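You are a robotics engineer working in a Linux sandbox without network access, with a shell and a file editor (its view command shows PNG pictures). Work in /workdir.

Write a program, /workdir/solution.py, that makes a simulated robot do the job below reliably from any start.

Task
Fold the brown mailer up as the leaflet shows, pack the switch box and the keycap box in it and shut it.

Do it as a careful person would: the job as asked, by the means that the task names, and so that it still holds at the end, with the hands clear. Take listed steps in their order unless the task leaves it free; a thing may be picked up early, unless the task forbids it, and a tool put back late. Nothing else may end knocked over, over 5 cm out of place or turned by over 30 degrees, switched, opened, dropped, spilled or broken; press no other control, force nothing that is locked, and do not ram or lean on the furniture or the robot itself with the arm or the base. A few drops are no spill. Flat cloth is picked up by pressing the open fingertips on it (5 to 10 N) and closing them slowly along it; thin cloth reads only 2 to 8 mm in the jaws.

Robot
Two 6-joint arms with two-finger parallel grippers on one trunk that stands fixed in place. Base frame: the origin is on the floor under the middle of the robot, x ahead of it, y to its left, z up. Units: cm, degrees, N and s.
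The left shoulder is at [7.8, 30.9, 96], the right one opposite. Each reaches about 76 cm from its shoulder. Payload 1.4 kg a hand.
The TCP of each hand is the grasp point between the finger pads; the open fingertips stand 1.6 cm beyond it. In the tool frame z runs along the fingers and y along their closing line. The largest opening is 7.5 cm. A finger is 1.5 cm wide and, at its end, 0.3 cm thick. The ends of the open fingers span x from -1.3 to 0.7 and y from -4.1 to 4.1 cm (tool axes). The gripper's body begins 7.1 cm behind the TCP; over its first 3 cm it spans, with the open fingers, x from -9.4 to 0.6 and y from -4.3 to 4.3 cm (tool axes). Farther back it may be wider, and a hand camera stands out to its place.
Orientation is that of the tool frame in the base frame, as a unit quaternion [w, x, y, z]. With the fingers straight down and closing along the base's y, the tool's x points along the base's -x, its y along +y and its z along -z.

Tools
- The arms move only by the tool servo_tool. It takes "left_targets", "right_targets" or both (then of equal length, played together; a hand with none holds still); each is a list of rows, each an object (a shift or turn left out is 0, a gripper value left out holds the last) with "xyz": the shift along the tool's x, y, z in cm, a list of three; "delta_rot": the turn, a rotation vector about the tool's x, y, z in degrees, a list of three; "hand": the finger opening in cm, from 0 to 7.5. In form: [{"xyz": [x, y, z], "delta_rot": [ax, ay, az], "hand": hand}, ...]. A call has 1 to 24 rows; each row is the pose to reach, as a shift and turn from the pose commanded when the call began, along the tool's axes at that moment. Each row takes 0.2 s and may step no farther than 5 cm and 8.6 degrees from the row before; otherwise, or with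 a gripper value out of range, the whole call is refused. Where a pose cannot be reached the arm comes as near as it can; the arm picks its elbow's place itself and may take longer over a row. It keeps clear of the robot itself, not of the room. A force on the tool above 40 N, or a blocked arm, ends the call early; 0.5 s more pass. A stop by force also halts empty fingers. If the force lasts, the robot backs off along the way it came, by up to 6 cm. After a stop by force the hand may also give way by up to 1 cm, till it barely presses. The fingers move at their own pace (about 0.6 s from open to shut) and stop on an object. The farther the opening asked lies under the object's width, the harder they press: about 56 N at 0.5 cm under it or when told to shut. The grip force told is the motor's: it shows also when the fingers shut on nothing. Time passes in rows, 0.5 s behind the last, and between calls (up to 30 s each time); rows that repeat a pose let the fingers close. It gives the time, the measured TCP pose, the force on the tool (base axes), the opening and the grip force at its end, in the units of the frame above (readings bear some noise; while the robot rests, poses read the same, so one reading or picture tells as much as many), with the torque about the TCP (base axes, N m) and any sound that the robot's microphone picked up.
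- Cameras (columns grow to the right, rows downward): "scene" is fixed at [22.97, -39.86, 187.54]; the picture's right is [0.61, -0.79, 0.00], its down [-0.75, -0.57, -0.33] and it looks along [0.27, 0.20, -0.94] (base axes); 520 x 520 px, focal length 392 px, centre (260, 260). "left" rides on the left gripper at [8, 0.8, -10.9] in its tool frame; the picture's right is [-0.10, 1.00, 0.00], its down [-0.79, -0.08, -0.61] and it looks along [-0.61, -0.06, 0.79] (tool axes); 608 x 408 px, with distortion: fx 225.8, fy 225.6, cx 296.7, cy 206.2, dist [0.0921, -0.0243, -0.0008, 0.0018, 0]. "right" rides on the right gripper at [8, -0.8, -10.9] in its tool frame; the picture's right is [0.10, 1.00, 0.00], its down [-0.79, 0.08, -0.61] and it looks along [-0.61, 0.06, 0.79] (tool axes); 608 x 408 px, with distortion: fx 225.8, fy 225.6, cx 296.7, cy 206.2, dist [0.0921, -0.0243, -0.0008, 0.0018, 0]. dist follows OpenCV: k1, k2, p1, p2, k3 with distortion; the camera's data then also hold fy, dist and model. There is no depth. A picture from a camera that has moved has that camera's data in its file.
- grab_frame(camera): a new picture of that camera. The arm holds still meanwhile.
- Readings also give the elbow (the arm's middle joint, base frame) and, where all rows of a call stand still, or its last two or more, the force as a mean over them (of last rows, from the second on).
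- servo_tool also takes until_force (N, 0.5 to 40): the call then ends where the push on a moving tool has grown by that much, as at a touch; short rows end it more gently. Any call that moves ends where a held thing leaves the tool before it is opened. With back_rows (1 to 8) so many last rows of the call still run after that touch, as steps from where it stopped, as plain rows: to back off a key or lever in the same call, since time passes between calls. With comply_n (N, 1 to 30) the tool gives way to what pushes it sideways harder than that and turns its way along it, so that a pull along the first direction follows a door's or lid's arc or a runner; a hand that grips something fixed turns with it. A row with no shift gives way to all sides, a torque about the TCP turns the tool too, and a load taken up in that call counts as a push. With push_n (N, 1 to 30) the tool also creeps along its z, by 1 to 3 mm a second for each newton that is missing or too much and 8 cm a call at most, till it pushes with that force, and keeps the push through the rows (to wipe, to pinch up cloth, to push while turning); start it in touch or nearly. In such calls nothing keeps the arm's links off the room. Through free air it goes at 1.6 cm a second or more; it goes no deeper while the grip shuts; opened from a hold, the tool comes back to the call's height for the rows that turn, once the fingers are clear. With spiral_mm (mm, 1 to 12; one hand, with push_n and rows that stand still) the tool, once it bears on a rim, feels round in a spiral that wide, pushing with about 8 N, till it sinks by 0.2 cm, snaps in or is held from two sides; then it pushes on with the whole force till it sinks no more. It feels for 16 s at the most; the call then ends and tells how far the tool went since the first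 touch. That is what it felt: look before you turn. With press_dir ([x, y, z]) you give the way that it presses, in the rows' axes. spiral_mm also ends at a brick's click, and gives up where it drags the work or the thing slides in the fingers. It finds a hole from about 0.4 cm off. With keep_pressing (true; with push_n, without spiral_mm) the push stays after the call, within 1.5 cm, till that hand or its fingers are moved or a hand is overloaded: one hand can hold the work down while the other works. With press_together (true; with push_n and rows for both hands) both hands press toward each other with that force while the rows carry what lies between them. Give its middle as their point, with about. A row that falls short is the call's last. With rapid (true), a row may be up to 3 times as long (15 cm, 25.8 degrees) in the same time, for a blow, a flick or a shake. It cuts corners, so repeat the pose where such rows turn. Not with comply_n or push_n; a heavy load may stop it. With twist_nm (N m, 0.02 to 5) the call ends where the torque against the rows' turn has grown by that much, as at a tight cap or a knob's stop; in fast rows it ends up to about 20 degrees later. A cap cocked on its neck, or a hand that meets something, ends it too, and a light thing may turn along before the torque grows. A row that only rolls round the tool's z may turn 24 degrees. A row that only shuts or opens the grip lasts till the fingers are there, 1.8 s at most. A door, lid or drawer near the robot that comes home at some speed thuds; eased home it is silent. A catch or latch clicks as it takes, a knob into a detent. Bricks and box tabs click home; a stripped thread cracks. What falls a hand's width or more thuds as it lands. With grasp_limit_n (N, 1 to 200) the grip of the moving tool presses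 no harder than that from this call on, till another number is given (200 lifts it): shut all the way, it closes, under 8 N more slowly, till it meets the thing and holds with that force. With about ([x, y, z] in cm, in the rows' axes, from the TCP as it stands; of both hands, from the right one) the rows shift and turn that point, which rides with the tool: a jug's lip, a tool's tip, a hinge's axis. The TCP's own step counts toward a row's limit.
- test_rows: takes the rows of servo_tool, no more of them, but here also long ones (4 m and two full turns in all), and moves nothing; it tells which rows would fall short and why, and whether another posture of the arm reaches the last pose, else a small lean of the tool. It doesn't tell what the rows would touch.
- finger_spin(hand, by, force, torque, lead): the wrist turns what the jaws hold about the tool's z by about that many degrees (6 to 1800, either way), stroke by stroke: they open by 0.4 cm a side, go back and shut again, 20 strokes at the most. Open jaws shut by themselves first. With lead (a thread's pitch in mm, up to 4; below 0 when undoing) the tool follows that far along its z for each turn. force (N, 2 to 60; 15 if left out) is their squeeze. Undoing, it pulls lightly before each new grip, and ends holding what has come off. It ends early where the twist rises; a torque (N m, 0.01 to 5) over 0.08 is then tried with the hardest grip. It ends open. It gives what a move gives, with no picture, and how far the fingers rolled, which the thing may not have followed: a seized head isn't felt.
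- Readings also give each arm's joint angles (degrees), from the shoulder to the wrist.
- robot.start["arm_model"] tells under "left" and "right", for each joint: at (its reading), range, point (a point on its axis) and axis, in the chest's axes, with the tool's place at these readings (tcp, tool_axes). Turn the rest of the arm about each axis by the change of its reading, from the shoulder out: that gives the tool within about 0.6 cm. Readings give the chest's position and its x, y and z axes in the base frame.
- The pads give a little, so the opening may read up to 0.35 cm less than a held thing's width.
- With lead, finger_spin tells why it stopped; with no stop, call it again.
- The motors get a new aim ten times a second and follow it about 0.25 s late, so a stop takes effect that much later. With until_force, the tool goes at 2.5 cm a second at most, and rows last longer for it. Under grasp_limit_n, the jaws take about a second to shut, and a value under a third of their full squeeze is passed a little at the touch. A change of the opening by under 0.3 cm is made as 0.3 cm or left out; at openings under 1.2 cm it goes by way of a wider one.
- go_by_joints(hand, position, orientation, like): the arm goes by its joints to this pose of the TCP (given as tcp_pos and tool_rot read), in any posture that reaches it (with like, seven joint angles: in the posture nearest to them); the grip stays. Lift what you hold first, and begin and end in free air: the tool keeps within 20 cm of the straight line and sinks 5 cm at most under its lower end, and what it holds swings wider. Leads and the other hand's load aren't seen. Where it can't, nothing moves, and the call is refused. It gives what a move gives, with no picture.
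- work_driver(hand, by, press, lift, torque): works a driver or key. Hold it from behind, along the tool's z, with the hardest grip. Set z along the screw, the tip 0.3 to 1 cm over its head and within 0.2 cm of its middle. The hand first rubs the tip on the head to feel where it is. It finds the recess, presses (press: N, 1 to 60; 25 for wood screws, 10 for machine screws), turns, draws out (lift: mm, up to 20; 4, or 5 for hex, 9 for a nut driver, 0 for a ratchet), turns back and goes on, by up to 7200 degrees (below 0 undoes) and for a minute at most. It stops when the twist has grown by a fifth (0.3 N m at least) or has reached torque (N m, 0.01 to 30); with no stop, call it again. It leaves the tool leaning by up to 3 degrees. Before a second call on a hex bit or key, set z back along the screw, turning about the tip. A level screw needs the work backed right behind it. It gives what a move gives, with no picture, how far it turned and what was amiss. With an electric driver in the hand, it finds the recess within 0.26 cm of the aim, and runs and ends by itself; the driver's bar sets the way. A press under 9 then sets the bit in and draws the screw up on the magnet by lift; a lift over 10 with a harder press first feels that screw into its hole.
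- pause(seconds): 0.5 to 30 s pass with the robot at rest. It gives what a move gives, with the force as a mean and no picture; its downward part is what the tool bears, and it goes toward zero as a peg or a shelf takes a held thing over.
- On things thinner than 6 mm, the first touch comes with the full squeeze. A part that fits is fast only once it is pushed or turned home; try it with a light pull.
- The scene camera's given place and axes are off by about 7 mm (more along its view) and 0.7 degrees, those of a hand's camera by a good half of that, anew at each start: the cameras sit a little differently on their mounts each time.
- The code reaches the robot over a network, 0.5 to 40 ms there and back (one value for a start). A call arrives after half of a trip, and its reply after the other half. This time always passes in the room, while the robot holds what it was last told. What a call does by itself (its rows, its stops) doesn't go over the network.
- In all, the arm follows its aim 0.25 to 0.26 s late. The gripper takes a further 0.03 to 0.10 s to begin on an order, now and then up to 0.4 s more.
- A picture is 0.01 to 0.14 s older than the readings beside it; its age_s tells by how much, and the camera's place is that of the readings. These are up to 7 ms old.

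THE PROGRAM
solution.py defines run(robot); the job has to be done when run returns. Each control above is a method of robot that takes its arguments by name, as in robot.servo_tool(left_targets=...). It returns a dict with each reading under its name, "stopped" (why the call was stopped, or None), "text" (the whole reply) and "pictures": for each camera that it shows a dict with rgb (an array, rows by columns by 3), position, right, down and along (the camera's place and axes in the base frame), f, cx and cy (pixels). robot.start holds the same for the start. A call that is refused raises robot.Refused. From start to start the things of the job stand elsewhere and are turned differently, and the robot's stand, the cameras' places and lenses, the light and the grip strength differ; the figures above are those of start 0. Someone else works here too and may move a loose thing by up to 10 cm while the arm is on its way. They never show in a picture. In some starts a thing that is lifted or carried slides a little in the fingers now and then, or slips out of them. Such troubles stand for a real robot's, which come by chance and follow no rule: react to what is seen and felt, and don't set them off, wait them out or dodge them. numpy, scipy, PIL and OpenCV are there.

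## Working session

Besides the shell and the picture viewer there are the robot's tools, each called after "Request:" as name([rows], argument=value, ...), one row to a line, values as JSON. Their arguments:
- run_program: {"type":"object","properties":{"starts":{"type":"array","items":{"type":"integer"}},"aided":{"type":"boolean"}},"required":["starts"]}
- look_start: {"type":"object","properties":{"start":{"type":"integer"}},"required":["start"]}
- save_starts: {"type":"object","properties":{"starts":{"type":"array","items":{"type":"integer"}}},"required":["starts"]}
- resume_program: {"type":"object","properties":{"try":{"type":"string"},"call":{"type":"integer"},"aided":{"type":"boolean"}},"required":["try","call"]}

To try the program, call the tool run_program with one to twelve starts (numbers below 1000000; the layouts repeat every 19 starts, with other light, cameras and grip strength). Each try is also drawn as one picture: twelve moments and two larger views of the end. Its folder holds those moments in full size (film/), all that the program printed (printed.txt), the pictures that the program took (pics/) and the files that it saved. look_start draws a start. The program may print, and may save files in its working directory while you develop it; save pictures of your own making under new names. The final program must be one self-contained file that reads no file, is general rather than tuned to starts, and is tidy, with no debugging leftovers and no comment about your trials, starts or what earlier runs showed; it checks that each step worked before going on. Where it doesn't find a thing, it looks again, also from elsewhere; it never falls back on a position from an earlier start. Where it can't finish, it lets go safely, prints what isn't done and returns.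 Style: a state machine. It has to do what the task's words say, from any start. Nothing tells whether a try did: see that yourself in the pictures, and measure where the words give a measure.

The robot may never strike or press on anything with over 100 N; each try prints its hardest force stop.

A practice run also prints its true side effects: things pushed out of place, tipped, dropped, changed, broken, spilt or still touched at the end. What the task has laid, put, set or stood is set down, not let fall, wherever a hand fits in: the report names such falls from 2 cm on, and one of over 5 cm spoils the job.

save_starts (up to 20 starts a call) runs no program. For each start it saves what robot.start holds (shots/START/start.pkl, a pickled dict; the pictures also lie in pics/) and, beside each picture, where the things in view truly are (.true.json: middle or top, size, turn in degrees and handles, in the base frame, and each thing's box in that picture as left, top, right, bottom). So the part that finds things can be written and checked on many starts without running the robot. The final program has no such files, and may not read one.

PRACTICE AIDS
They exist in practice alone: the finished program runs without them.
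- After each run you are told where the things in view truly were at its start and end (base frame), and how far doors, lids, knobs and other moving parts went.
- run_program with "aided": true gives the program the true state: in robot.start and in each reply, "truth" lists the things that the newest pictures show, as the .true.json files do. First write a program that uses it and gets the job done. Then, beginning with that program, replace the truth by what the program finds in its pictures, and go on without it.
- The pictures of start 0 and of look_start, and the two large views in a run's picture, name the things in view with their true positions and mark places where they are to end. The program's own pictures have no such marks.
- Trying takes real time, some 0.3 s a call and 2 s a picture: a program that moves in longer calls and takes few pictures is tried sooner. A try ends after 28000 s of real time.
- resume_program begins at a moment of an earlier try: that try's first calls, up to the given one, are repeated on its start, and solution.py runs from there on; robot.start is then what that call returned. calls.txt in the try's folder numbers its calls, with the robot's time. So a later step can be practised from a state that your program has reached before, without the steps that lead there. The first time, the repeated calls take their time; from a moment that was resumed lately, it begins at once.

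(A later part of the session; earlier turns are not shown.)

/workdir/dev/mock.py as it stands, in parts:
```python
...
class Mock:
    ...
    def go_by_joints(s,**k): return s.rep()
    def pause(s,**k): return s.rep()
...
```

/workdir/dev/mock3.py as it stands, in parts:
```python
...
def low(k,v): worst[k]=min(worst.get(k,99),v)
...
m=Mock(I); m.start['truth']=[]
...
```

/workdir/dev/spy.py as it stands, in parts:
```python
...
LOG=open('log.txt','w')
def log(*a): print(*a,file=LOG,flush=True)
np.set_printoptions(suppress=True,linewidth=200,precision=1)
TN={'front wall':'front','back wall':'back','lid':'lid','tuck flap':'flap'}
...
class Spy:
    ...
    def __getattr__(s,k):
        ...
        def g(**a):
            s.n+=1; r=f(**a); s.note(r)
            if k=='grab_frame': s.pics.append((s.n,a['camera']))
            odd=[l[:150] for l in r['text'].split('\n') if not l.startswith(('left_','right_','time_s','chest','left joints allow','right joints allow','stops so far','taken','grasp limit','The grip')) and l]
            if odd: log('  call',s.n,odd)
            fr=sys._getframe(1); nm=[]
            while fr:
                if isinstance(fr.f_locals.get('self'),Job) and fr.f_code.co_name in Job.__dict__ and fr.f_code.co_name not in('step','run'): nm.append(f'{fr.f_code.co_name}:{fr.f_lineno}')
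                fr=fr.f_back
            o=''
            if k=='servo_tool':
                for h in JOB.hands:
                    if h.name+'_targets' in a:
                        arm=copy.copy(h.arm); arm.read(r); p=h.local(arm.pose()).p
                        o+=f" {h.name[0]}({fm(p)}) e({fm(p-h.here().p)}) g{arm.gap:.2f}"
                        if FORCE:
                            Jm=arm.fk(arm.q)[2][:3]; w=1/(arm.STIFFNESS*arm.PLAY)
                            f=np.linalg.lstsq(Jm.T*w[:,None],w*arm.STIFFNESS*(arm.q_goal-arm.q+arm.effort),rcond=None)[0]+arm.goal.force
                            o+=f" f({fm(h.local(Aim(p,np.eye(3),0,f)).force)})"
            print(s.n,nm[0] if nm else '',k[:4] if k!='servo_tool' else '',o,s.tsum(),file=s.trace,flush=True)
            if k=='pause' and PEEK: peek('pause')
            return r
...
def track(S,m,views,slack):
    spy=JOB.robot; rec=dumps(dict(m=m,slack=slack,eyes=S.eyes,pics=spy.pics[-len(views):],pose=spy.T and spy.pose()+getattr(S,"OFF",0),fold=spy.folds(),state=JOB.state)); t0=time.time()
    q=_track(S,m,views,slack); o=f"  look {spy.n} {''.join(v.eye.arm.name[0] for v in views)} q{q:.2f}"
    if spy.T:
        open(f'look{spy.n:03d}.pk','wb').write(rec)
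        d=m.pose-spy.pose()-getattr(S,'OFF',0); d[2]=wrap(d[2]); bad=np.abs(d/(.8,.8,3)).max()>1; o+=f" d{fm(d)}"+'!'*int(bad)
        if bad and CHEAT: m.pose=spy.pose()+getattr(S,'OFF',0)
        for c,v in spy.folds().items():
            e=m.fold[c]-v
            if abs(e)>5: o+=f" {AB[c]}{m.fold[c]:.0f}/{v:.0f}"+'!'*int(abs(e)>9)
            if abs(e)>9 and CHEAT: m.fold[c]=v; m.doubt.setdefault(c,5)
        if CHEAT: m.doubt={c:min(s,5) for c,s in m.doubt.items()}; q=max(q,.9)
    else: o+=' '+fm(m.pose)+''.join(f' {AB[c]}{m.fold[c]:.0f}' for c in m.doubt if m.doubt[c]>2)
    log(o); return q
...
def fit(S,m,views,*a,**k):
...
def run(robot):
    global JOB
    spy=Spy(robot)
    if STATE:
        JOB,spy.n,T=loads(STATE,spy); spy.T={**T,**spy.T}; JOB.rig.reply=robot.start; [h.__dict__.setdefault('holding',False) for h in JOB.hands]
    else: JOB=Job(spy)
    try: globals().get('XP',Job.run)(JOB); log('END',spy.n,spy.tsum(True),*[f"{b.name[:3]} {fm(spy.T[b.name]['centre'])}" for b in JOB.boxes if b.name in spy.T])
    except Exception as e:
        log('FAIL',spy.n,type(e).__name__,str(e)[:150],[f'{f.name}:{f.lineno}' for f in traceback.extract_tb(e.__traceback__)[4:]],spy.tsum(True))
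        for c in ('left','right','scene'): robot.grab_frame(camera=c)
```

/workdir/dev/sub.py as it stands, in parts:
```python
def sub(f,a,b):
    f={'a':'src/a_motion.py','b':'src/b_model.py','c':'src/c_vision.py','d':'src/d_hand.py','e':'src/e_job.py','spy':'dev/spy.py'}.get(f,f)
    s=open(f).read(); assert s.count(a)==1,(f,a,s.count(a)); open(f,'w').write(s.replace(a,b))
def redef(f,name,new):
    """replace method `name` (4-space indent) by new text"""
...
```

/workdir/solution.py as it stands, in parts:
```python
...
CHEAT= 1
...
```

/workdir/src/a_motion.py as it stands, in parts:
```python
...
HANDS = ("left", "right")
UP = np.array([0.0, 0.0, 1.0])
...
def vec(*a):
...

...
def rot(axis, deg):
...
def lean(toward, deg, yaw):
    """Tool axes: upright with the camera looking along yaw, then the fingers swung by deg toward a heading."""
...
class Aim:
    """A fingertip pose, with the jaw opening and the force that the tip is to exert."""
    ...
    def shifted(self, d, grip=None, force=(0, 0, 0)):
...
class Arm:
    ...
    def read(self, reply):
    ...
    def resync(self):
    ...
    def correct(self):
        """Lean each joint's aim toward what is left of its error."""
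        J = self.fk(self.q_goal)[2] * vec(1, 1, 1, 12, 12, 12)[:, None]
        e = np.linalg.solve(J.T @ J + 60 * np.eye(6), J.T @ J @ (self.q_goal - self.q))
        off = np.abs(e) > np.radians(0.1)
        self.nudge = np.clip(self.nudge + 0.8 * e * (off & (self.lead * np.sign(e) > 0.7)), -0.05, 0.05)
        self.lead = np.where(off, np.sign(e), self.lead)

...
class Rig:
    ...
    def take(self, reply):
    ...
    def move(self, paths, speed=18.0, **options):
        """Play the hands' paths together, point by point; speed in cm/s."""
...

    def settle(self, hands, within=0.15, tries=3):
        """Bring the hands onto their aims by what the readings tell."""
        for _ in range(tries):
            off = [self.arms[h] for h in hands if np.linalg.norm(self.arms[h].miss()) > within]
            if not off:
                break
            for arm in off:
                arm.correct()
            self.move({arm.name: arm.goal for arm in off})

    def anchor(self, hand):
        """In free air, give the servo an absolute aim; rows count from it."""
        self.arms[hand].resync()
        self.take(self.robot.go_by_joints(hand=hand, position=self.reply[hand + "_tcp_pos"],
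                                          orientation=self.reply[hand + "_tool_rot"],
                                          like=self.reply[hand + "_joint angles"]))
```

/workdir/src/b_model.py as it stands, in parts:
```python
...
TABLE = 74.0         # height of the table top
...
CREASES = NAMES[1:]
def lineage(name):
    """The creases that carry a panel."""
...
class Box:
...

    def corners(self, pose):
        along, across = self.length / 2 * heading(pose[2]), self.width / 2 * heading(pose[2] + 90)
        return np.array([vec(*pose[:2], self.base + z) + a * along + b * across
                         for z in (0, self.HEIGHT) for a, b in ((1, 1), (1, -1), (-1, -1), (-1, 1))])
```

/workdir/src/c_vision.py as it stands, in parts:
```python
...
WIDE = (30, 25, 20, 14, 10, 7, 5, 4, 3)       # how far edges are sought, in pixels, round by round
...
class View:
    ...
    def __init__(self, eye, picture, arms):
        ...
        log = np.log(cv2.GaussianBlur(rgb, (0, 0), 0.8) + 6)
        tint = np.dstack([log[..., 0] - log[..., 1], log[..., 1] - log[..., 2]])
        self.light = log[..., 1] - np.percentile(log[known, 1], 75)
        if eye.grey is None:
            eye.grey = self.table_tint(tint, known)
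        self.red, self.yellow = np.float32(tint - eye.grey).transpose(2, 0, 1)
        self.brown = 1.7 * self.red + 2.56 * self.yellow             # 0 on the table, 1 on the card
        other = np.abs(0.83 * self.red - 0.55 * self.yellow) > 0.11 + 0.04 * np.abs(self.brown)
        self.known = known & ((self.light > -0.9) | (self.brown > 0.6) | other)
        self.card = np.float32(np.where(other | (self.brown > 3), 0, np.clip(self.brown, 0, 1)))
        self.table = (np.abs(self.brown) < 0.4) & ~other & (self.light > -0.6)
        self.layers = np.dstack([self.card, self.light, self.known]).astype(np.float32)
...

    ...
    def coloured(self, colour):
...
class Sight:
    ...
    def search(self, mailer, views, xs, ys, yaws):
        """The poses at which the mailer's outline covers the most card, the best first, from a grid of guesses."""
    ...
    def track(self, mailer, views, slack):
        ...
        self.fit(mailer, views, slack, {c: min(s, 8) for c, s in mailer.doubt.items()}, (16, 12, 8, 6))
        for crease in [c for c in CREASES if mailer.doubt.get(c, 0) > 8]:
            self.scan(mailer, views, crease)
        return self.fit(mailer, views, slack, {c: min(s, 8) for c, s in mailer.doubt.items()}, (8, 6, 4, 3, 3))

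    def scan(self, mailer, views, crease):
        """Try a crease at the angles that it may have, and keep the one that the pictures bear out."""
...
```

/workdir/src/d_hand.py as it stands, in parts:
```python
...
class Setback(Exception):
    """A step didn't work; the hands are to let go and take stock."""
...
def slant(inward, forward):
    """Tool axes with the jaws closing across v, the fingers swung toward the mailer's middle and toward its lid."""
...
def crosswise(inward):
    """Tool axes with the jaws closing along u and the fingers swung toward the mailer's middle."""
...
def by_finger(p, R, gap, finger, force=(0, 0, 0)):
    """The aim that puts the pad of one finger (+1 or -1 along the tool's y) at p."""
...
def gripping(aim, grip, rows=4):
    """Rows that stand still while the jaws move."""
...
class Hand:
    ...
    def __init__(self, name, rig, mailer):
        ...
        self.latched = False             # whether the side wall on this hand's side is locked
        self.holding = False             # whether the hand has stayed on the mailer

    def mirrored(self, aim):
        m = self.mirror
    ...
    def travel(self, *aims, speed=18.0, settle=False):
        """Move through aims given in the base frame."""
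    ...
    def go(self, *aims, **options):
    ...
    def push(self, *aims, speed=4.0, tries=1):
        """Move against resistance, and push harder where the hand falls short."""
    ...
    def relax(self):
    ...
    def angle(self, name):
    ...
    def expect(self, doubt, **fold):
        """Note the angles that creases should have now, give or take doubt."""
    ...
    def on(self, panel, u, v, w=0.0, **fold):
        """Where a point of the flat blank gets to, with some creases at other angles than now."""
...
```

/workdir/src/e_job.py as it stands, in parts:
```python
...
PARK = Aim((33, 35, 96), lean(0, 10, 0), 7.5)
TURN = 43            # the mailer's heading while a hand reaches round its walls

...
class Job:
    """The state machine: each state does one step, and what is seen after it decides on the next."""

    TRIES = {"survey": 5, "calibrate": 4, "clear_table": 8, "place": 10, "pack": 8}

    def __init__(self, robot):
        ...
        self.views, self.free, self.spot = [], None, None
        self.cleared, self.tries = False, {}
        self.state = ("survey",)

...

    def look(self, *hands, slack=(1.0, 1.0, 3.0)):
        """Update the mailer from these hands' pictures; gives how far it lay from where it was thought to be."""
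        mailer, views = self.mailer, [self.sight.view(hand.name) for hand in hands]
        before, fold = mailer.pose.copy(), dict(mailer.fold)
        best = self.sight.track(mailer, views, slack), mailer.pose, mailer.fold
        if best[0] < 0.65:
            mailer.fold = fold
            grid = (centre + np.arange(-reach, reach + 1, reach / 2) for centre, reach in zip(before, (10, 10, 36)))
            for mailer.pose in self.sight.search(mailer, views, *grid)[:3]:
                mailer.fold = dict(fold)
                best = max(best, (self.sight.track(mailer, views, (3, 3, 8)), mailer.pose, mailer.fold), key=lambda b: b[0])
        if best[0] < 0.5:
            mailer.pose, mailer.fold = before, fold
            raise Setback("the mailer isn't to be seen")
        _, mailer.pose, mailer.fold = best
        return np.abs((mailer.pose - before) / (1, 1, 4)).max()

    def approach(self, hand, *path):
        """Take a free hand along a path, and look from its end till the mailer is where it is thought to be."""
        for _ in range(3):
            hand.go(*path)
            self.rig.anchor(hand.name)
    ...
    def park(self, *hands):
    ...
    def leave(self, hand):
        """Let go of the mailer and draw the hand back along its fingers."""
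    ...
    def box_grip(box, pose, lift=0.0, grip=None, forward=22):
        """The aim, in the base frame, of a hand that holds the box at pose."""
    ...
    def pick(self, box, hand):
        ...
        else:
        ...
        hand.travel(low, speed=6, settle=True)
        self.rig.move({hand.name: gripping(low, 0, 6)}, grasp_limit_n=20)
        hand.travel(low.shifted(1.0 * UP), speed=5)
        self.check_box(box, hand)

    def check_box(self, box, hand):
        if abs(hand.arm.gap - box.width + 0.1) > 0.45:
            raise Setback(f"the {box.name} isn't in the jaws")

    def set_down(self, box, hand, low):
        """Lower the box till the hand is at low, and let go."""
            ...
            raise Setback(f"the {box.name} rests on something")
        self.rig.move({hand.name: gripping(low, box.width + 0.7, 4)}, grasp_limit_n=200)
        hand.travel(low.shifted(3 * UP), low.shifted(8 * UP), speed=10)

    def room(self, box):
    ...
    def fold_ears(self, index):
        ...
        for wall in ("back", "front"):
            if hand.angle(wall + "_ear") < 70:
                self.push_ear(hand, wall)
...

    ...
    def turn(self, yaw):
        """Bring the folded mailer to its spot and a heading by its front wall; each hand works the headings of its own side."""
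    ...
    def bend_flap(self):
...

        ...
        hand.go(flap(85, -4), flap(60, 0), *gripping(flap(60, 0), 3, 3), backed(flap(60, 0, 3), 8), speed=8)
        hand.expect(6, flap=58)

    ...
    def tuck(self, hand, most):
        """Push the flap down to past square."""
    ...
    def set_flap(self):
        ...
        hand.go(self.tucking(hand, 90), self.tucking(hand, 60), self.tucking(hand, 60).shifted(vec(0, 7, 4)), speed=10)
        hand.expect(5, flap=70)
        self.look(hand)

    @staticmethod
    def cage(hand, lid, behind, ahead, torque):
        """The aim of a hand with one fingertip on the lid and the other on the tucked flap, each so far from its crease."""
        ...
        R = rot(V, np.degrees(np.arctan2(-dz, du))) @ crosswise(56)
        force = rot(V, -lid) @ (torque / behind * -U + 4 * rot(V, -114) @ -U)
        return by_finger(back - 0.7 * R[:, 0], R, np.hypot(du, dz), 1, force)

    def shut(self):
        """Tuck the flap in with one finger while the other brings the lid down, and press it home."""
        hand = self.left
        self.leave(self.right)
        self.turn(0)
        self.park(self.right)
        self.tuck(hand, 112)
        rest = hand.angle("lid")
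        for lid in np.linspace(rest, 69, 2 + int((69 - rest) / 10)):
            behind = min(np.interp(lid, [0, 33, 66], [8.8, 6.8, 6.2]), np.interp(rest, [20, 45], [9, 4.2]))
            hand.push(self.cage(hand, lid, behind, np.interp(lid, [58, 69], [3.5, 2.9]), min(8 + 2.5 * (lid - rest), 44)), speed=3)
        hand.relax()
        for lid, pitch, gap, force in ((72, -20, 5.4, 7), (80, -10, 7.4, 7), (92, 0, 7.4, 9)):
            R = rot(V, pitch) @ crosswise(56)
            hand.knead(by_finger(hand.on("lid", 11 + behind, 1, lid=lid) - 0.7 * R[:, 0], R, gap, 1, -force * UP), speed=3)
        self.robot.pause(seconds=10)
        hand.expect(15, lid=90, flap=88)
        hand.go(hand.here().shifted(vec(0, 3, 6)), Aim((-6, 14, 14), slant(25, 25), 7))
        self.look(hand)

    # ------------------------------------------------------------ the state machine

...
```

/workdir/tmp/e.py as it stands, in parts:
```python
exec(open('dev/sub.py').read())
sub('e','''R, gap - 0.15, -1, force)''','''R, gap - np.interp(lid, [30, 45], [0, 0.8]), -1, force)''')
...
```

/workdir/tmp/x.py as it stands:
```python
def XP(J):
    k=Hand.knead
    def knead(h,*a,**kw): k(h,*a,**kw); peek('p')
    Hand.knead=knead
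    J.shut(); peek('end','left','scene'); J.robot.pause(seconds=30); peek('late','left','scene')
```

Request:
resume_program(try="086_start14", call=465, aided=true)

```text
start 14: the program ran to its end; ended at 762 s after 3 calls; force stops 0; side effects: mailer right side is still touched; mailer right inner is still touched; picture: runs/093_start14/film.png
truly, at the start (base frame, cm): brown mailer middle [36.1, 0.4, 74.1], turned -77.0 degrees; switch box middle [42.2, 24.4, 74.8], turned -14.0 degrees; brown mailer inside top [36.5, 0.5, 74.3], turned -77.0 degrees; keycap box middle [35.9, -25.5, 74.8], turned -23.0 degrees; brown mailer right front ear middle [30.9, -11.9, 74.1], turned to -0.0 degrees (shut 90.0, open 0.0); brown mailer left inner wall middle [31.9, 18.0, 74.1], turned to -0.0 degrees (shut 90.0, open 0.0); brown mailer left wall top middle [32.6, 15.0, 74.1], turned to -0.0 degrees (shut 90.0, open 0.0); brown mailer left outer wall middle [33.4, 11.8, 74.1], turned to -0.0 degrees (shut 90.0, open 0.0); brown mailer right outer wall middle [38.8, -11.0, 74.1], turned to -0.0 degrees (shut 90.0, open 0.0); brown mailer left back ear middle [41.3, 12.7, 74.1], turned to 0.0 degrees (shut 90.0, open 0.0); brown mailer right wall top middle [39.6, -14.2, 74.1], turned to -0.0 degrees (shut 90.0, open 0.0); brown mailer right inner wall middle [40.3, -17.2, 74.1], turned to -0.0 degrees (shut 90.0, open 0.0); brown mailer front wall middle [28.3, -1.5, 74.1], turned to 0.0 degrees (shut 90.0, open 0.0); brown mailer left front ear middle [25.9, 9.0, 74.1], turned to -0.0 degrees (shut 90.0, open 0.0); brown mailer left lid wing middle [49.3, 13.7, 74.1], turned to 0.0 degrees (shut 90.0, open 0.0); brown mailer right back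 ear middle [46.3, -8.2, 74.1], turned to 0.0 degrees (shut 90.0, open 0.0)
truly, at the end (base frame, cm): brown mailer middle [47.6, 0.1, 74.1], turned -90.0 degrees; switch box middle [47.7, 0.3, 75.1], turned -90.0 degrees; brown mailer inside top [48.0, 0.1, 74.3], turned -90.0 degrees; keycap box middle [47.9, -0.3, 76.8], turned 90.0 degrees; brown mailer right front ear middle [44.8, -8.5, 76.9], turned to 89.5 degrees (shut 90.0, open 0.0); brown mailer right wall top middle [47.7, -8.4, 80.0], turned to 80.0 degrees (shut 90.0, open 0.0); brown mailer right inner wall middle [47.7, -8.1, 77.2], turned to 100.4 degrees (shut 90.0, open 0.0); brown mailer right outer wall middle [47.7, -8.8, 77.1], turned to 90.0 degrees (shut 90.0, open 0.0); brown mailer right lid wing middle [50.8, -7.2, 85.0], turned to 100.5 degrees (shut 90.0, open 0.0); brown mailer front wall middle [42.5, 0.0, 77.0], turned to 89.9 degrees (shut 90.0, open 0.0); brown mailer back wall middle [52.8, 0.1, 77.1], turned to 90.3 degrees (shut 90.0, open 0.0); brown mailer lid middle [52.8, 0.1, 84.9], turned to -0.7 degrees (shut 90.0, open 0.0); brown mailer left lid wing middle [50.7, 7.4, 85.0], turned to 100.9 degrees (shut 90.0, open 0.0); brown mailer left wall top middle [47.6, 8.6, 80.0], turned to 78.7 degrees (shut 90.0, open 0.0); brown mailer tuck flap middle [50.4, 0.1, 90.5], turned to 76.0 degrees (shut 90.0, open 0.0); brown mailer left outer wall middle [47.6, 8.9, 77.1], turned to 89.6 degrees (shut 90.0, open 0.0)
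truly, parts that move: brown mailer right front ear turns from 90 (shut) to 0 (open) degrees: -0 at the start, -0 to 89.5 on the way, 89.5 at the end; brown mailer left inner wall turns from 90 (shut) to 0 (open) degrees: -0 at the start, -0 to -0 on the way, -0 at the end; brown mailer left wall top turns from 90 (shut) to 0 (open) degrees: -0 at the start, -0 to 78.7 on the way, 78.7 at the end; brown mailer left outer wall turns from 90 (shut) to 0 (open) degrees: -0 at the start, -0 to 89.6 on the way, 89.6 at the end; brown mailer right outer wall turns from 90 (shut) to 0 (open) degrees: -0 at the start, -0 to 90 on the way, 90 at the end; brown mailer left back ear turns from 90 (shut) to 0 (open) degrees: 0 at the start, 0 to 0 on the way, 0 at the end; brown mailer right wall top turns from 90 (shut) to 0 (open) degrees: -0 at the start, -0 to 80 on the way, 80 at the end; brown mailer right inner wall turns from 90 (shut) to 0 (open) degrees: -0 at the start, -0 to 100.4 on the way, 100.4 at the end
```

```bash
cd /workdir; dev/tr grab | tail -26 | cut -c1-120; dev/lg 1 'END|FAIL|call|end|late'
```

```text
#### runs/093_start14
FAIL 466 UnboundLocalError cannot access local variable 'f' where it is not associated with a value ['knead:1712', 'knead:784', 'go:778', 'travel:773', 'move:210', 'send:222', 'g:1626'] M47.6,0.1,0 B=90 T=76 F=90 fe-=90 i-=100 o+=90 o-=90 t+=79 t-=80 w+=101 w-|
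```

```bash
cd /workdir; sed -i 's/ f=np.linalg.lstsq(Jm/ ff=np.linalg.lstsq(Jm/; s/np.eye(3),0,f))/np.eye(3),0,ff))/' dev/spy.py; dev/mk 1 "" runs/086_start14/st465.st tmp/x.py
```

```text
(no output)
```

Request:
resume_program(try="086_start14", call=465, aided=true)

```text
start 14: the program ran to its end; ended at 839 s after 60 calls; force stops 0; side effects: none; picture: runs/094_start14/film.png
truly, at the start (base frame, cm): brown mailer middle [36.1, 0.4, 74.1], turned -77.0 degrees; switch box middle [42.2, 24.4, 74.8], turned -14.0 degrees; brown mailer inside top [36.5, 0.5, 74.3], turned -77.0 degrees; keycap box middle [35.9, -25.5, 74.8], turned -23.0 degrees; brown mailer right front ear middle [30.9, -11.9, 74.1], turned to -0.0 degrees (shut 90.0, open 0.0); brown mailer left inner wall middle [31.9, 18.0, 74.1], turned to -0.0 degrees (shut 90.0, open 0.0); brown mailer left wall top middle [32.6, 15.0, 74.1], turned to -0.0 degrees (shut 90.0, open 0.0); brown mailer left outer wall middle [33.4, 11.8, 74.1], turned to -0.0 degrees (shut 90.0, open 0.0); brown mailer right outer wall middle [38.8, -11.0, 74.1], turned to -0.0 degrees (shut 90.0, open 0.0); brown mailer left back ear middle [41.3, 12.7, 74.1], turned to 0.0 degrees (shut 90.0, open 0.0); brown mailer right wall top middle [39.6, -14.2, 74.1], turned to -0.0 degrees (shut 90.0, open 0.0); brown mailer right inner wall middle [40.3, -17.2, 74.1], turned to -0.0 degrees (shut 90.0, open 0.0); brown mailer front wall middle [28.3, -1.5, 74.1], turned to 0.0 degrees (shut 90.0, open 0.0); brown mailer left front ear middle [25.9, 9.0, 74.1], turned to -0.0 degrees (shut 90.0, open 0.0); brown mailer left lid wing middle [49.3, 13.7, 74.1], turned to 0.0 degrees (shut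 90.0, open 0.0); brown mailer right back ear middle [46.3, -8.2, 74.1], turned to 0.0 degrees (shut 90.0, open 0.0)
truly, at the end (base frame, cm): brown mailer middle [47.5, 0.8, 74.1], turned -90.0 degrees; brown mailer left wall top middle [47.5, 9.3, 80.0], turned to 78.7 degrees (shut 90.0, open 0.0); brown mailer left front ear middle [44.6, 9.3, 76.9], turned to 89.4 degrees (shut 90.0, open 0.0); brown mailer left outer wall middle [47.5, 9.6, 77.1], turned to 89.6 degrees (shut 90.0, open 0.0); brown mailer left inner wall middle [47.5, 8.9, 77.3], turned to 100.5 degrees (shut 90.0, open 0.0); brown mailer left lid wing middle [47.6, 8.1, 77.6], turned to 100.7 degrees (shut 90.0, open 0.0); brown mailer lid middle [47.5, 0.8, 79.7], turned to 91.4 degrees (shut 90.0, open 0.0); brown mailer front wall middle [42.3, 0.8, 77.0], turned to 89.2 degrees (shut 90.0, open 0.0); brown mailer tuck flap middle [42.6, 0.8, 76.9], turned to 88.2 degrees (shut 90.0, open 0.0); brown mailer back wall middle [52.6, 0.8, 77.1], turned to 91.3 degrees (shut 90.0, open 0.0); brown mailer right wall top middle [47.5, -7.7, 80.0], turned to 79.4 degrees (shut 90.0, open 0.0); brown mailer right inner wall middle [47.5, -7.4, 77.3], turned to 99.7 degrees (shut 90.0, open 0.0); brown mailer right outer wall middle [47.5, -8.1, 77.1], turned to 89.6 degrees (shut 90.0, open 0.0); folded teal t-shirt middle [46.4, -52.6, 76.9], turned -89.0 degrees; folded black t-shirt middle [48.1, -52.1, 74.9], turned -91.0 degrees; cleaning caddy middle [43.3, 52.8, 75.2], turned -90.0 degrees
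truly, parts that move: brown mailer right front ear turns from 90 (shut) to 0 (open) degrees: -0 at the start, -0 to 89.5 on the way, 89.4 at the end; brown mailer left inner wall turns from 90 (shut) to 0 (open) degrees: -0 at the start, -0 to 100.5 on the way, 100.5 at the end; brown mailer left wall top turns from 90 (shut) to 0 (open) degrees: -0 at the start, -0 to 78.7 on the way, 78.7 at the end; brown mailer left outer wall turns from 90 (shut) to 0 (open) degrees: -0 at the start, -0 to 89.6 on the way, 89.6 at the end; brown mailer right outer wall turns from 90 (shut) to 0 (open) degrees: -0 at the start, -0 to 90 on the way, 89.6 at the end; brown mailer left back ear turns from 90 (shut) to 0 (open) degrees: 0 at the start, 0 to 0 on the way, 0 at the end; brown mailer right wall top turns from 90 (shut) to 0 (open) degrees: -0 at the start, -0 to 80 on the way, 79.4 at the end; brown mailer right inner wall turns from 90 (shut) to 0 (open) degrees: -0 at the start, -0 to 100.4 on the way, 99.7 at the end
```

```bash
cd /workdir; dev/tr grab | tail -28 | cut -c1-120; dev/lg 1 'END|FAIL|call|end|late'
```

```text
472 tuck:1503   l(4.0,0.7,19.7) e(-0.0,0.1,-0.3) g5.02 f(0.1,0.6,1.1) M47.3,0.0,-1
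473 tuck:1503   l(4.3,0.6,20.2) e(0.3,-0.0,0.2) g5.02 f(-0.1,0.2,0.6) M47.3,0.0,-1
474 tuck:1503   l(3.8,0.8,20.1) e(-0.2,0.1,0.1) g5.02 f(0.5,-1.0,-0.9) M47.3,0.0,-1
475 tuck:1503   l(4.0,0.6,20.0) e(-0.0,0.0,-0.1) g5.02 f(-0.2,-0.1,-0.5) M47.3,0.0,-1
476 tuck:1505   l(3.8,0.5,17.4) e(-0.2,-0.1,-0.1) g5.02 f(-0.0,-0.1,-0.9) M47.3,0.0,-1
478 tuck:1505   l(3.7,0.6,16.5) e(-0.2,0.0,-0.2) g5.02 f(0.4,0.4,-0.5) M47.3,0.0,-1 T=87 L=3
480 tuck:1505   l(3.7,0.6,16.4) e(-0.2,-0.0,-0.3) g5.02 f(0.4,1.0,0.3) M47.3,0.0,-1 T=90
482 tuck:1505   l(3.8,0.7,15.9) e(-0.1,0.0,-0.1) g5.02 f(1.0,0.3,-1.1) M47.3,0.0,-1 T=98
484 tuck:1505   l(4.0,0.8,15.1) e(-0.1,0.1,-0.2) g5.02 f(1.2,-0.1,-2.7) M47.3,0.0,-1 T=112
486 shut:1537   l(3.2,0.7,14.9) e(-0.4,0.1,-0.4) g3.43 f(1.2,-0.0,-3.2) M47.3,0.0,-1 T=116
488 shut:1537   l(3.2,0.7,14.9) e(-0.4,0.1,-0.4) g3.43 f(1.4,-0.4,-3.5) M47.3,0.0,-1
490 shut:1537   l(1.7,0.7,14.4) e(-0.5,0.1,-0.1) g3.43 f(-0.5,-0.6,-4.0) M47.3,0.0,-1 T=113 L=10
492 shut:1537   l(1.8,0.7,14.5) e(-0.5,0.1,-0.1) g3.43 f(0.2,-1.1,-4.4) M47.2,0.0,-1
494 shut:1537   l(0.9,0.6,13.9) e(-0.1,-0.0,0.2) g3.46 f(-1.3,-1.2,-5.8) M47.2,0.0,-1 L=16
496 shut:1537   l(0.0,0.6,12.8) e(0.0,0.0,0.2) g3.79 f(-0.8,-1.0,-5.8) M47.2,0.0,-1 T=116 L=23
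498 shut:1537   l(-1.1,0.6,11.6) e(-0.2,0.0,0.1) g3.79 f(0.7,-1.7,-6.4) M47.2,0.0,-1 L=35
500 shut:1537   l(-2.3,0.8,9.8) e(-0.6,0.1,-0.5) g3.89 f(1.4,-1.1,-5.7) M47.2,0.0,-1 T=114 L=53
502 shut:1537   l(-2.3,0.7,9.8) e(-0.6,0.1,-0.6) g3.89 f(1.7,-1.1,-5.3) M47.2,0.0,-1
504 shut:1537   l(-2.5,0.9,8.5) e(-0.3,0.3,-0.6) g3.96 f(2.8,-1.8,-5.4) M47.4,0.1,-1 L=62
506 shut:1537   l(-2.6,0.8,8.5) e(-0.4,0.2,-0.6) g3.96 f(2.5,-1.4,-4.4) M47.4,0.1,-1
508 shut:1537   l(-1.9,0.9,7.9) e(0.6,0.3,-0.2) g3.96 f(0.9,0.2,-2.9) M48.3,0.2,-1 L=68
510 shut:1537   l(-2.1,0.7,7.9) e(0.4,0.1,-0.2) g3.96 f(-1.5,2.2,-0.9) M48.3,0.2,-1
512 shut:1541   l(-4.6,1.8,5.5) e(-1.2,1.2,-2.3) g5.38 f(-0.5,-0.1,-3.0) M47.5,0.8,0 T=88 L=91
514 shut:1541   l(-5.4,1.3,5.7) e(-0.8,0.7,-1.5) g7.37 f(-0.7,0.7,-3.6) M47.5,0.8,0
516 shut:1541   l(-4.4,0.9,6.0) e(0.3,0.3,-0.6) g7.37 f(-1.4,0.5,-7.1) M47.5,0.8,0
518 shut:1542 paus  M47.5,0.8,0
519 shut:1544   l(-6.0,13.9,14.0) e(0.0,-0.1,-0.0) g6.96 f(-0.3,0.2,0.3) M47.5,0.8,0
523  paus  M47.5,0.8,0
#### runs/094_start14
  peek 522 end M47.5,0.8,0 B=91 T=88 F=89 fe+=89 fe-=89 i+=100 i-=100 L=91 o+=90 o-=90 w+=101 w-=100| peek 525 late M47.5,0.8,0 B=91 T=88 F=89 fe+=89 fe-=89 i+=100 i-=100 L=91 o+=90 o-=90 w+=101 w-=100
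END 525 M47.5,0.8,0 B=91 T=88 F=89 fe+=89 fe-=89 i+=100 i-=100 L=91 o+=90 o-=90 w+=101 w-=100 swi 47.3,0.3,75.1 key 47.5,-0.3,76.8|
```

```bash
cd /workdir; cat > tmp/ed.py <<'E'
exec(open('dev/sub.py').read())
sub('e','torque / behind * -U + 4 * rot','torque / behind * -U + 3.3 * rot')
redef('e','shut','''
    def shut(self):
        """Tuck the flap in with one finger while the other brings the lid down, and press it home."""
        hand = self.left
        self.leave(self.right)
        self.turn(0)
        self.park(self.right)
        self.tuck(hand, 112)
        rest = min(hand.angle("lid"), 60)
        for lid in np.linspace(rest, 69, 2 + int((69 - rest) / 10)):
            behind = min(np.interp(lid, [0, 33, 66], [8.8, 6.8, 6.2]), np.interp(rest, [20, 45], [9, 4.2]))
            hand.push(self.cage(hand, lid, behind, np.interp(lid, [58, 69], [3.5, 2.9]), min(8 + 2.5 * (lid - rest), 41)), speed=3)
        hand.relax()
        for lid, pitch, gap, force in ((72, -20, 5.6, 3.5), (80, -10, 7.4, 3.5), (92, 0, 7.4, 7)):
            R = rot(V, pitch * (behind > 5)) @ crosswise(56)
            hand.knead(by_finger(hand.on("lid", 11 + behind, 1, lid=lid) - 0.7 * R[:, 0], R, gap, 1, -force * UP), speed=3)
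        self.robot.pause(seconds=6)
        hand.expect(18, lid=88, flap=84)
        hand.go(hand.here().shifted(vec(0, 3, 6)), Aim((-6, 14, 14), slant(25, 25), 7))
        self.look(hand)
''')
sub('a','''        self.nudge = np.clip(self.nudge + 0.8 * e * (off & (self.lead * np.sign(e) > 0.7)), -0.05, 0.05)
''','''        gain = np.interp(self.lead * np.sign(e), [-0.7, 0.5, 0.7], [-0.5, 0, 0.8])      # a joint that turns back overshoots
        self.nudge = np.clip(self.nudge + gain * e * off, -0.05, 0.05)
''')
sub('a','def settle(self, hands, within=0.15, tries=3)','def settle(self, hands, within=0.2, tries=3)')
sub('a','''        self.arms[hand].resync()
        self.take(self.robot.go_by_joints(hand=hand, position=self.reply[hand + "_tcp_pos"],
                                          orientation=self.reply[hand + "_tool_rot"],
                                          like=self.reply[hand + "_joint angles"]))''','''        try:
            reply = self.robot.go_by_joints(hand=hand, position=self.reply[hand + "_tcp_pos"],
                                            orientation=self.reply[hand + "_tool_rot"], like=self.reply[hand + "_joint angles"])
        except self.robot.Refused:
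            return
        self.arms[hand].resync()
        self.take(reply)''')
# vision: boxes masked, doubts shrink
sub('c','''        self.known = known & ((self.light > -0.9) | (self.brown > 0.6) | other)
''','''        boxes = cv2.morphologyEx(np.uint8(self.coloured("yellow") | self.coloured("purple")), cv2.MORPH_OPEN, np.ones((3, 3), np.uint8))
        self.known = known & ((self.light > -0.9) | (self.brown > 0.6) | other) & (cv2.dilate(boxes, np.ones((5, 5), np.uint8)) == 0)
''')
sub('c','''        for crease in [c for c in CREASES if mailer.doubt.get(c, 0) > 8]:
            self.scan(mailer, views, crease)
''','''        unsure = [c for c in CREASES if mailer.doubt.get(c, 0) > 8]
        for crease in unsure + [c for c in unsure if any(c in lineage(other)[1:] for other in unsure)]:
            self.scan(mailer, views, crease)
''')
redef('e','look','''
    def look(self, *hands, slack=(1.0, 1.0, 3.0)):
        """Update the mailer from these hands' pictures; gives how far it lay from where it was thought to be."""
        mailer, views = self.mailer, [self.sight.view(hand.name) for hand in hands]
        before, fold = mailer.pose.copy(), dict(mailer.fold)
        best = self.sight.track(mailer, views, slack), mailer.pose, mailer.fold, self.sight.doubt
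        if best[0] < 0.65:
            mailer.fold = fold
            grid = (centre + np.arange(-reach, reach + 1, reach / 2) for centre, reach in zip(before, (10, 10, 36)))
            for mailer.pose in self.sight.search(mailer, views, *grid)[:3]:
                mailer.fold = dict(fold)
                found = self.sight.track(mailer, views, (3, 3, 8)), mailer.pose, mailer.fold, self.sight.doubt
                best = max(best, found, key=lambda b: b[0])
        if best[0] < 0.5:
            mailer.pose, mailer.fold = before, fold
            raise Setback("the mailer isn't to be seen")
        _, mailer.pose, mailer.fold, doubt = best
        mailer.doubt = {c: min(old, 5) if doubt[c] < 4 else old for c, old in mailer.doubt.items()}
        self.views = views
        return np.abs((mailer.pose - before) / (1, 1, 4)).max()
''')
redef('e','survey','''
    def overlook(self, tries):
        """Take both hands to where their cameras see the whole work place, a little elsewhere at each try."""
        spot = Aim((33 + 3 * (tries % 2 == 0), (17, 28, 13)[(tries - 1) % 3], 103), lean(0, 18 + 3 * ((tries - 1) % 4), 0), 7.5)
        self.rig.move({hand.name: hand.mirrored(spot) for hand in self.hands})

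    def survey(self):
        """Find the flat blank."""
        self.overlook(self.tries[self.state])
        self.views = [self.sight.view(name) for name in HANDS]
        for pose in self.sight.search(self.mailer, self.views, range(34, 62, 7), range(-28, 29, 7), range(-180, 180, 24))[:3]:
            self.mailer.pose = pose
            for view in self.views:
                view.R, view.t, _ = view.eye.pose(view.q)
            if self.sight.fit(self.mailer, self.views, (5, 5, 10), {}, WIDE, sway=8) > 0.75:
                return ("calibrate",)
        return ("survey",)
''')
sub('e','''        self.cleared, self.tries = False, {}
''','''        self.cleared, self.flap_set, self.tries = False, False, {}
''')
sub('d','''        self.holding = False             # whether the hand has stayed on the mailer
''','''        self.holding = False             # whether the hand has stayed on the mailer
        self.box = None                  # the box that it has gripped
''')
sub('e','''        self.rig.move({hand.name: gripping(low, 0, 6)}, grasp_limit_n=20)
''','''        hand.box = box
        self.rig.move({hand.name: gripping(low, 0, 6)}, grasp_limit_n=20)
''')
sub('e','''grasp_limit_n=200)
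        hand.travel(low.shifted(3''','''grasp_limit_n=200)
        hand.box = None
        hand.travel(low.shifted(3''')
sub('e','''    def check_box(self, box, hand):
        if abs(hand.arm.gap - box.width + 0.1) > 0.45:
''','''    def check_box(self, box, hand):
        if not box.fits(hand.arm.gap):
''')
sub('b','''    def corners(self, pose):''','''    def fits(self, gap):
        """Whether jaws that read this gap hold the box across its width."""
        return abs(gap - self.width + 0.1) < 0.45

    def corners(self, pose):''')
sub('e','''        hand.expect(5, flap=70)
        self.look(hand)
''','''        hand.expect(6, flap=73)
        self.look(hand)
        self.flap_set = hand.angle("flap") > 62
''')
sub('e','hand.expect(6, flap=58)','hand.expect(6, flap=52)')
sub('e','if hand.angle(wall + "_ear") < 70:','if hand.angle(wall + "_ear") < EAR_IN:')
sub('e','''TURN = 43 ''','''EAR_IN = 62          # an ear that is folded in this far gives way to the side wall
TURN = 43 ''')
s=open('src/e_job.py').read()
a=s.index('    # ------------------------------------------------------------ the state machine')
s=s[:a]+'''    # ------------------------------------------------------------ after a setback

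    def withdraw(self, hand):
        """Get a hand out of whatever it was doing; a box in its jaws goes back to where it was taken from."""
        hand.relax()
        box, here = hand.box, hand.arm.pose()
        if box and box.fits(hand.arm.gap):
            high = max(here.p[2] - box.base, 10 * (np.linalg.norm(here.p[:2] - box.pose[:2]) > 2))
            hand.travel(Aim((*here.p[:2], box.base + high), here.R), self.box_grip(box, box.pose, high), speed=10)
            self.set_down(box, hand, self.box_grip(box, box.pose, -0.1))
        elif box:
            self.rig.move({hand.name: gripping(here, min(max(hand.arm.gap, box.width) + 0.7, 7.5))}, grasp_limit_n=200)
            hand.box = None
            hand.travel(here.shifted(8 * UP))
        elif np.linalg.norm(here.p - hand.mirrored(PARK).p) > 3 and here.p[2] < TABLE + 24:
            hand.holding = True
            self.leave(hand)
            hand.travel(hand.arm.goal.shifted(np.clip(TABLE + 20 - hand.arm.goal.p[2], 0, 10) * UP))

    def clear_hands(self):
        for hand in sorted(self.hands, key=lambda hand: hand.holding):
            self.withdraw(hand)
        self.park(*self.hands)

    def recover(self):
        """Let go of everything, and see afresh how the mailer lies."""
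        self.clear_hands()
        if self.spot is None:
            return ("survey",)
        self.overlook(self.tries[self.state])
        for name in HANDS:
            self.rig.anchor(name)
        self.look(*self.hands, slack=(3, 3, 10))
        self.park(*self.hands)

    def unsettle(self, name, index=0):
        """Doubt the creases that a step may have left at any angle."""
        hand = self.hands[index]
        for crease in self.WORKED.get(name, ()):
            if not (hand.latched and crease in ("outer", "top", "inner", "front_ear", "back_ear")):
                hand.expect(22, **{crease: np.clip(hand.angle(crease), 25, 45 if crease in ("outer", "top", "inner") else 75)})

    # ------------------------------------------------------------ the state machine

    def next_state(self):
        """The first step that isn't done, by what is known of the mailer and the boxes."""
        mailer, fold = self.mailer, self.mailer.fold
        if not self.cleared:
            return ("clear_table",)
        if not (self.left.latched and self.right.latched):
            if fold["front"] < 18:
                off = np.abs(mailer.pose - (*self.spot, -5) - (0.5, 0, 0))
                return ("place",) if (off > (3, 4, 15)).any() else ("lift_front",)
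            if fold["back"] < 55:
                return ("fold_front",) if fold["front"] < 62 else ("fold_back",)
            for index, hand in enumerate(self.hands):
                if min(hand.angle("front_ear"), hand.angle("back_ear")) < EAR_IN:
                    return ("fold_ears", index)
            return ("fold_side", int(not self.right.latched))
        for index, box in enumerate(self.boxes):
            if not box.packed:
                return ("pack", index)
        if fold["lid"] > 83:
            return None
        if not self.flap_set:
            return ("bend_flap",) if fold["flap"] < 35 else ("set_flap",)
        for index in (1, 0):
            wing = self.hands[index].angle("wing")
            if wing < 87:
                return ("bend_wing", index) if wing < 35 else ("squash_wing", index)
        return ("shut",)

    def step(self):
        state = name, *arguments = self.state
        self.tries[state] = self.tries.get(state, 0) + 1
        if self.tries[state] > self.TRIES.get(name, 4):
            self.state = None
            return
        try:
            self.state = getattr(self, name)(*arguments) or self.next_state()
        except (Setback, Blocked, self.robot.Refused) as trouble:
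            print(f"{name}: {trouble}")
            self.unsettle(*state)
            self.state = ("recover",)

    def left_undone(self):
        undone = [] if self.left.latched and self.right.latched else ["the mailer isn't folded up"]
        undone += [f"the {box.name} isn't packed" for box in self.boxes if not box.packed]
        return undone + ([] if self.mailer.fold["lid"] > 83 else ["the mailer isn't shut"])

    def run(self):
        while self.state:
            self.step()
        for _ in range(3):
            try:
                self.clear_hands()
                break
            except (Setback, Blocked, self.robot.Refused) as trouble:
                print(f"clearing the hands: {trouble}")
        undone = self.left_undone()
        print("Not done: " + "; ".join(undone) if undone else "Done: the mailer is folded, packed and shut.")


def run(robot):
    Job(robot).run()
'''
open('src/e_job.py','w').write(s)
sub('e','''"place": 10, "pack": 8}
''','''"place": 10, "pack": 8, "recover": 20}
    WORKED = {"lift_front": ("front", "front_ear"), "fold_front": ("front",), "fold_back": ("back", "back_ear"),
              "fold_ears": ("front_ear", "back_ear"), "fold_side": ("outer", "top", "inner", "front_ear", "back_ear"),
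              "bend_flap": ("flap",), "set_flap": ("flap",), "bend_wing": ("wing",), "squash_wing": ("wing",), "shut": ("lid", "flap")}
''')
sub('spy',"if CHEAT: m.doubt={c:min(s,5) for c,s in m.doubt.items()}; q=max(q,.9)","if CHEAT: q=max(q,.9)")
sub('spy',"[h.__dict__.setdefault('holding',False) for h in JOB.hands]","[h.__dict__.setdefault('box',None) for h in JOB.hands]; JOB.__dict__.setdefault('flap_set',JOB.mailer.fold['flap']>65)")
sub('spy',"np.set_printoptions","_print=print\ndef print(*a,**k):\n    if not k: _print('  SAY',JOB.robot.n,*a,file=LOG,flush=True)\n    _print(*a,**k)\nnp.set_printoptions")
E
python3 tmp/ed.py; dev/mk 1 ""; python3 dev/mock3.py 14 2>&1 | tail -15
```

```text
== fold_ears 0 call 92 t0 
== fold_ears 1 call 116 t0 
== fold_side 1 call 141 t0 
== fold_side 0 call 156 t0 
== pack 0 call 172 t0  |carry:1218 lB:L=0.4 lB:T=0.7 lB:w+=0.5
== pack 1 call 197 t0  |carry:1218 rB:L=0.4 rB:T=0.7 rB:w-=0.5
== bend_flap call 230 t0  |hold_lid:1434 lB:w+=0.5 |approach:899 r:wrist=-1.7 |bend_flap:1511 r:wrist=-2.0
== set_flap call 251 t0  |tuck:1528 rB:T=0.8
== bend_wing 1 call 260 t0  |approach:899 r:wrist=-2.0
== squash_wing 1 call 268 t0 
== bend_wing 0 call 281 t0  |leave:915 lB:w+=0.5 |approach:899 l:wrist=-1.4 |bend_wing:1467 hands=-0.2
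== squash_wing 0 call 295 t0 
== shut call 308 t0  |shut:1561 lB:T=0.5 |shut:1561 lB:T=0.1 |shut:1565 lB:T=0.5 lB:w+=0.6 | SAY 333 Done: the mailer is folded, packed and shut.
END 333 
```

```bash
cd /workdir; dev/mk 0 ""
```

```text
(no output)
```

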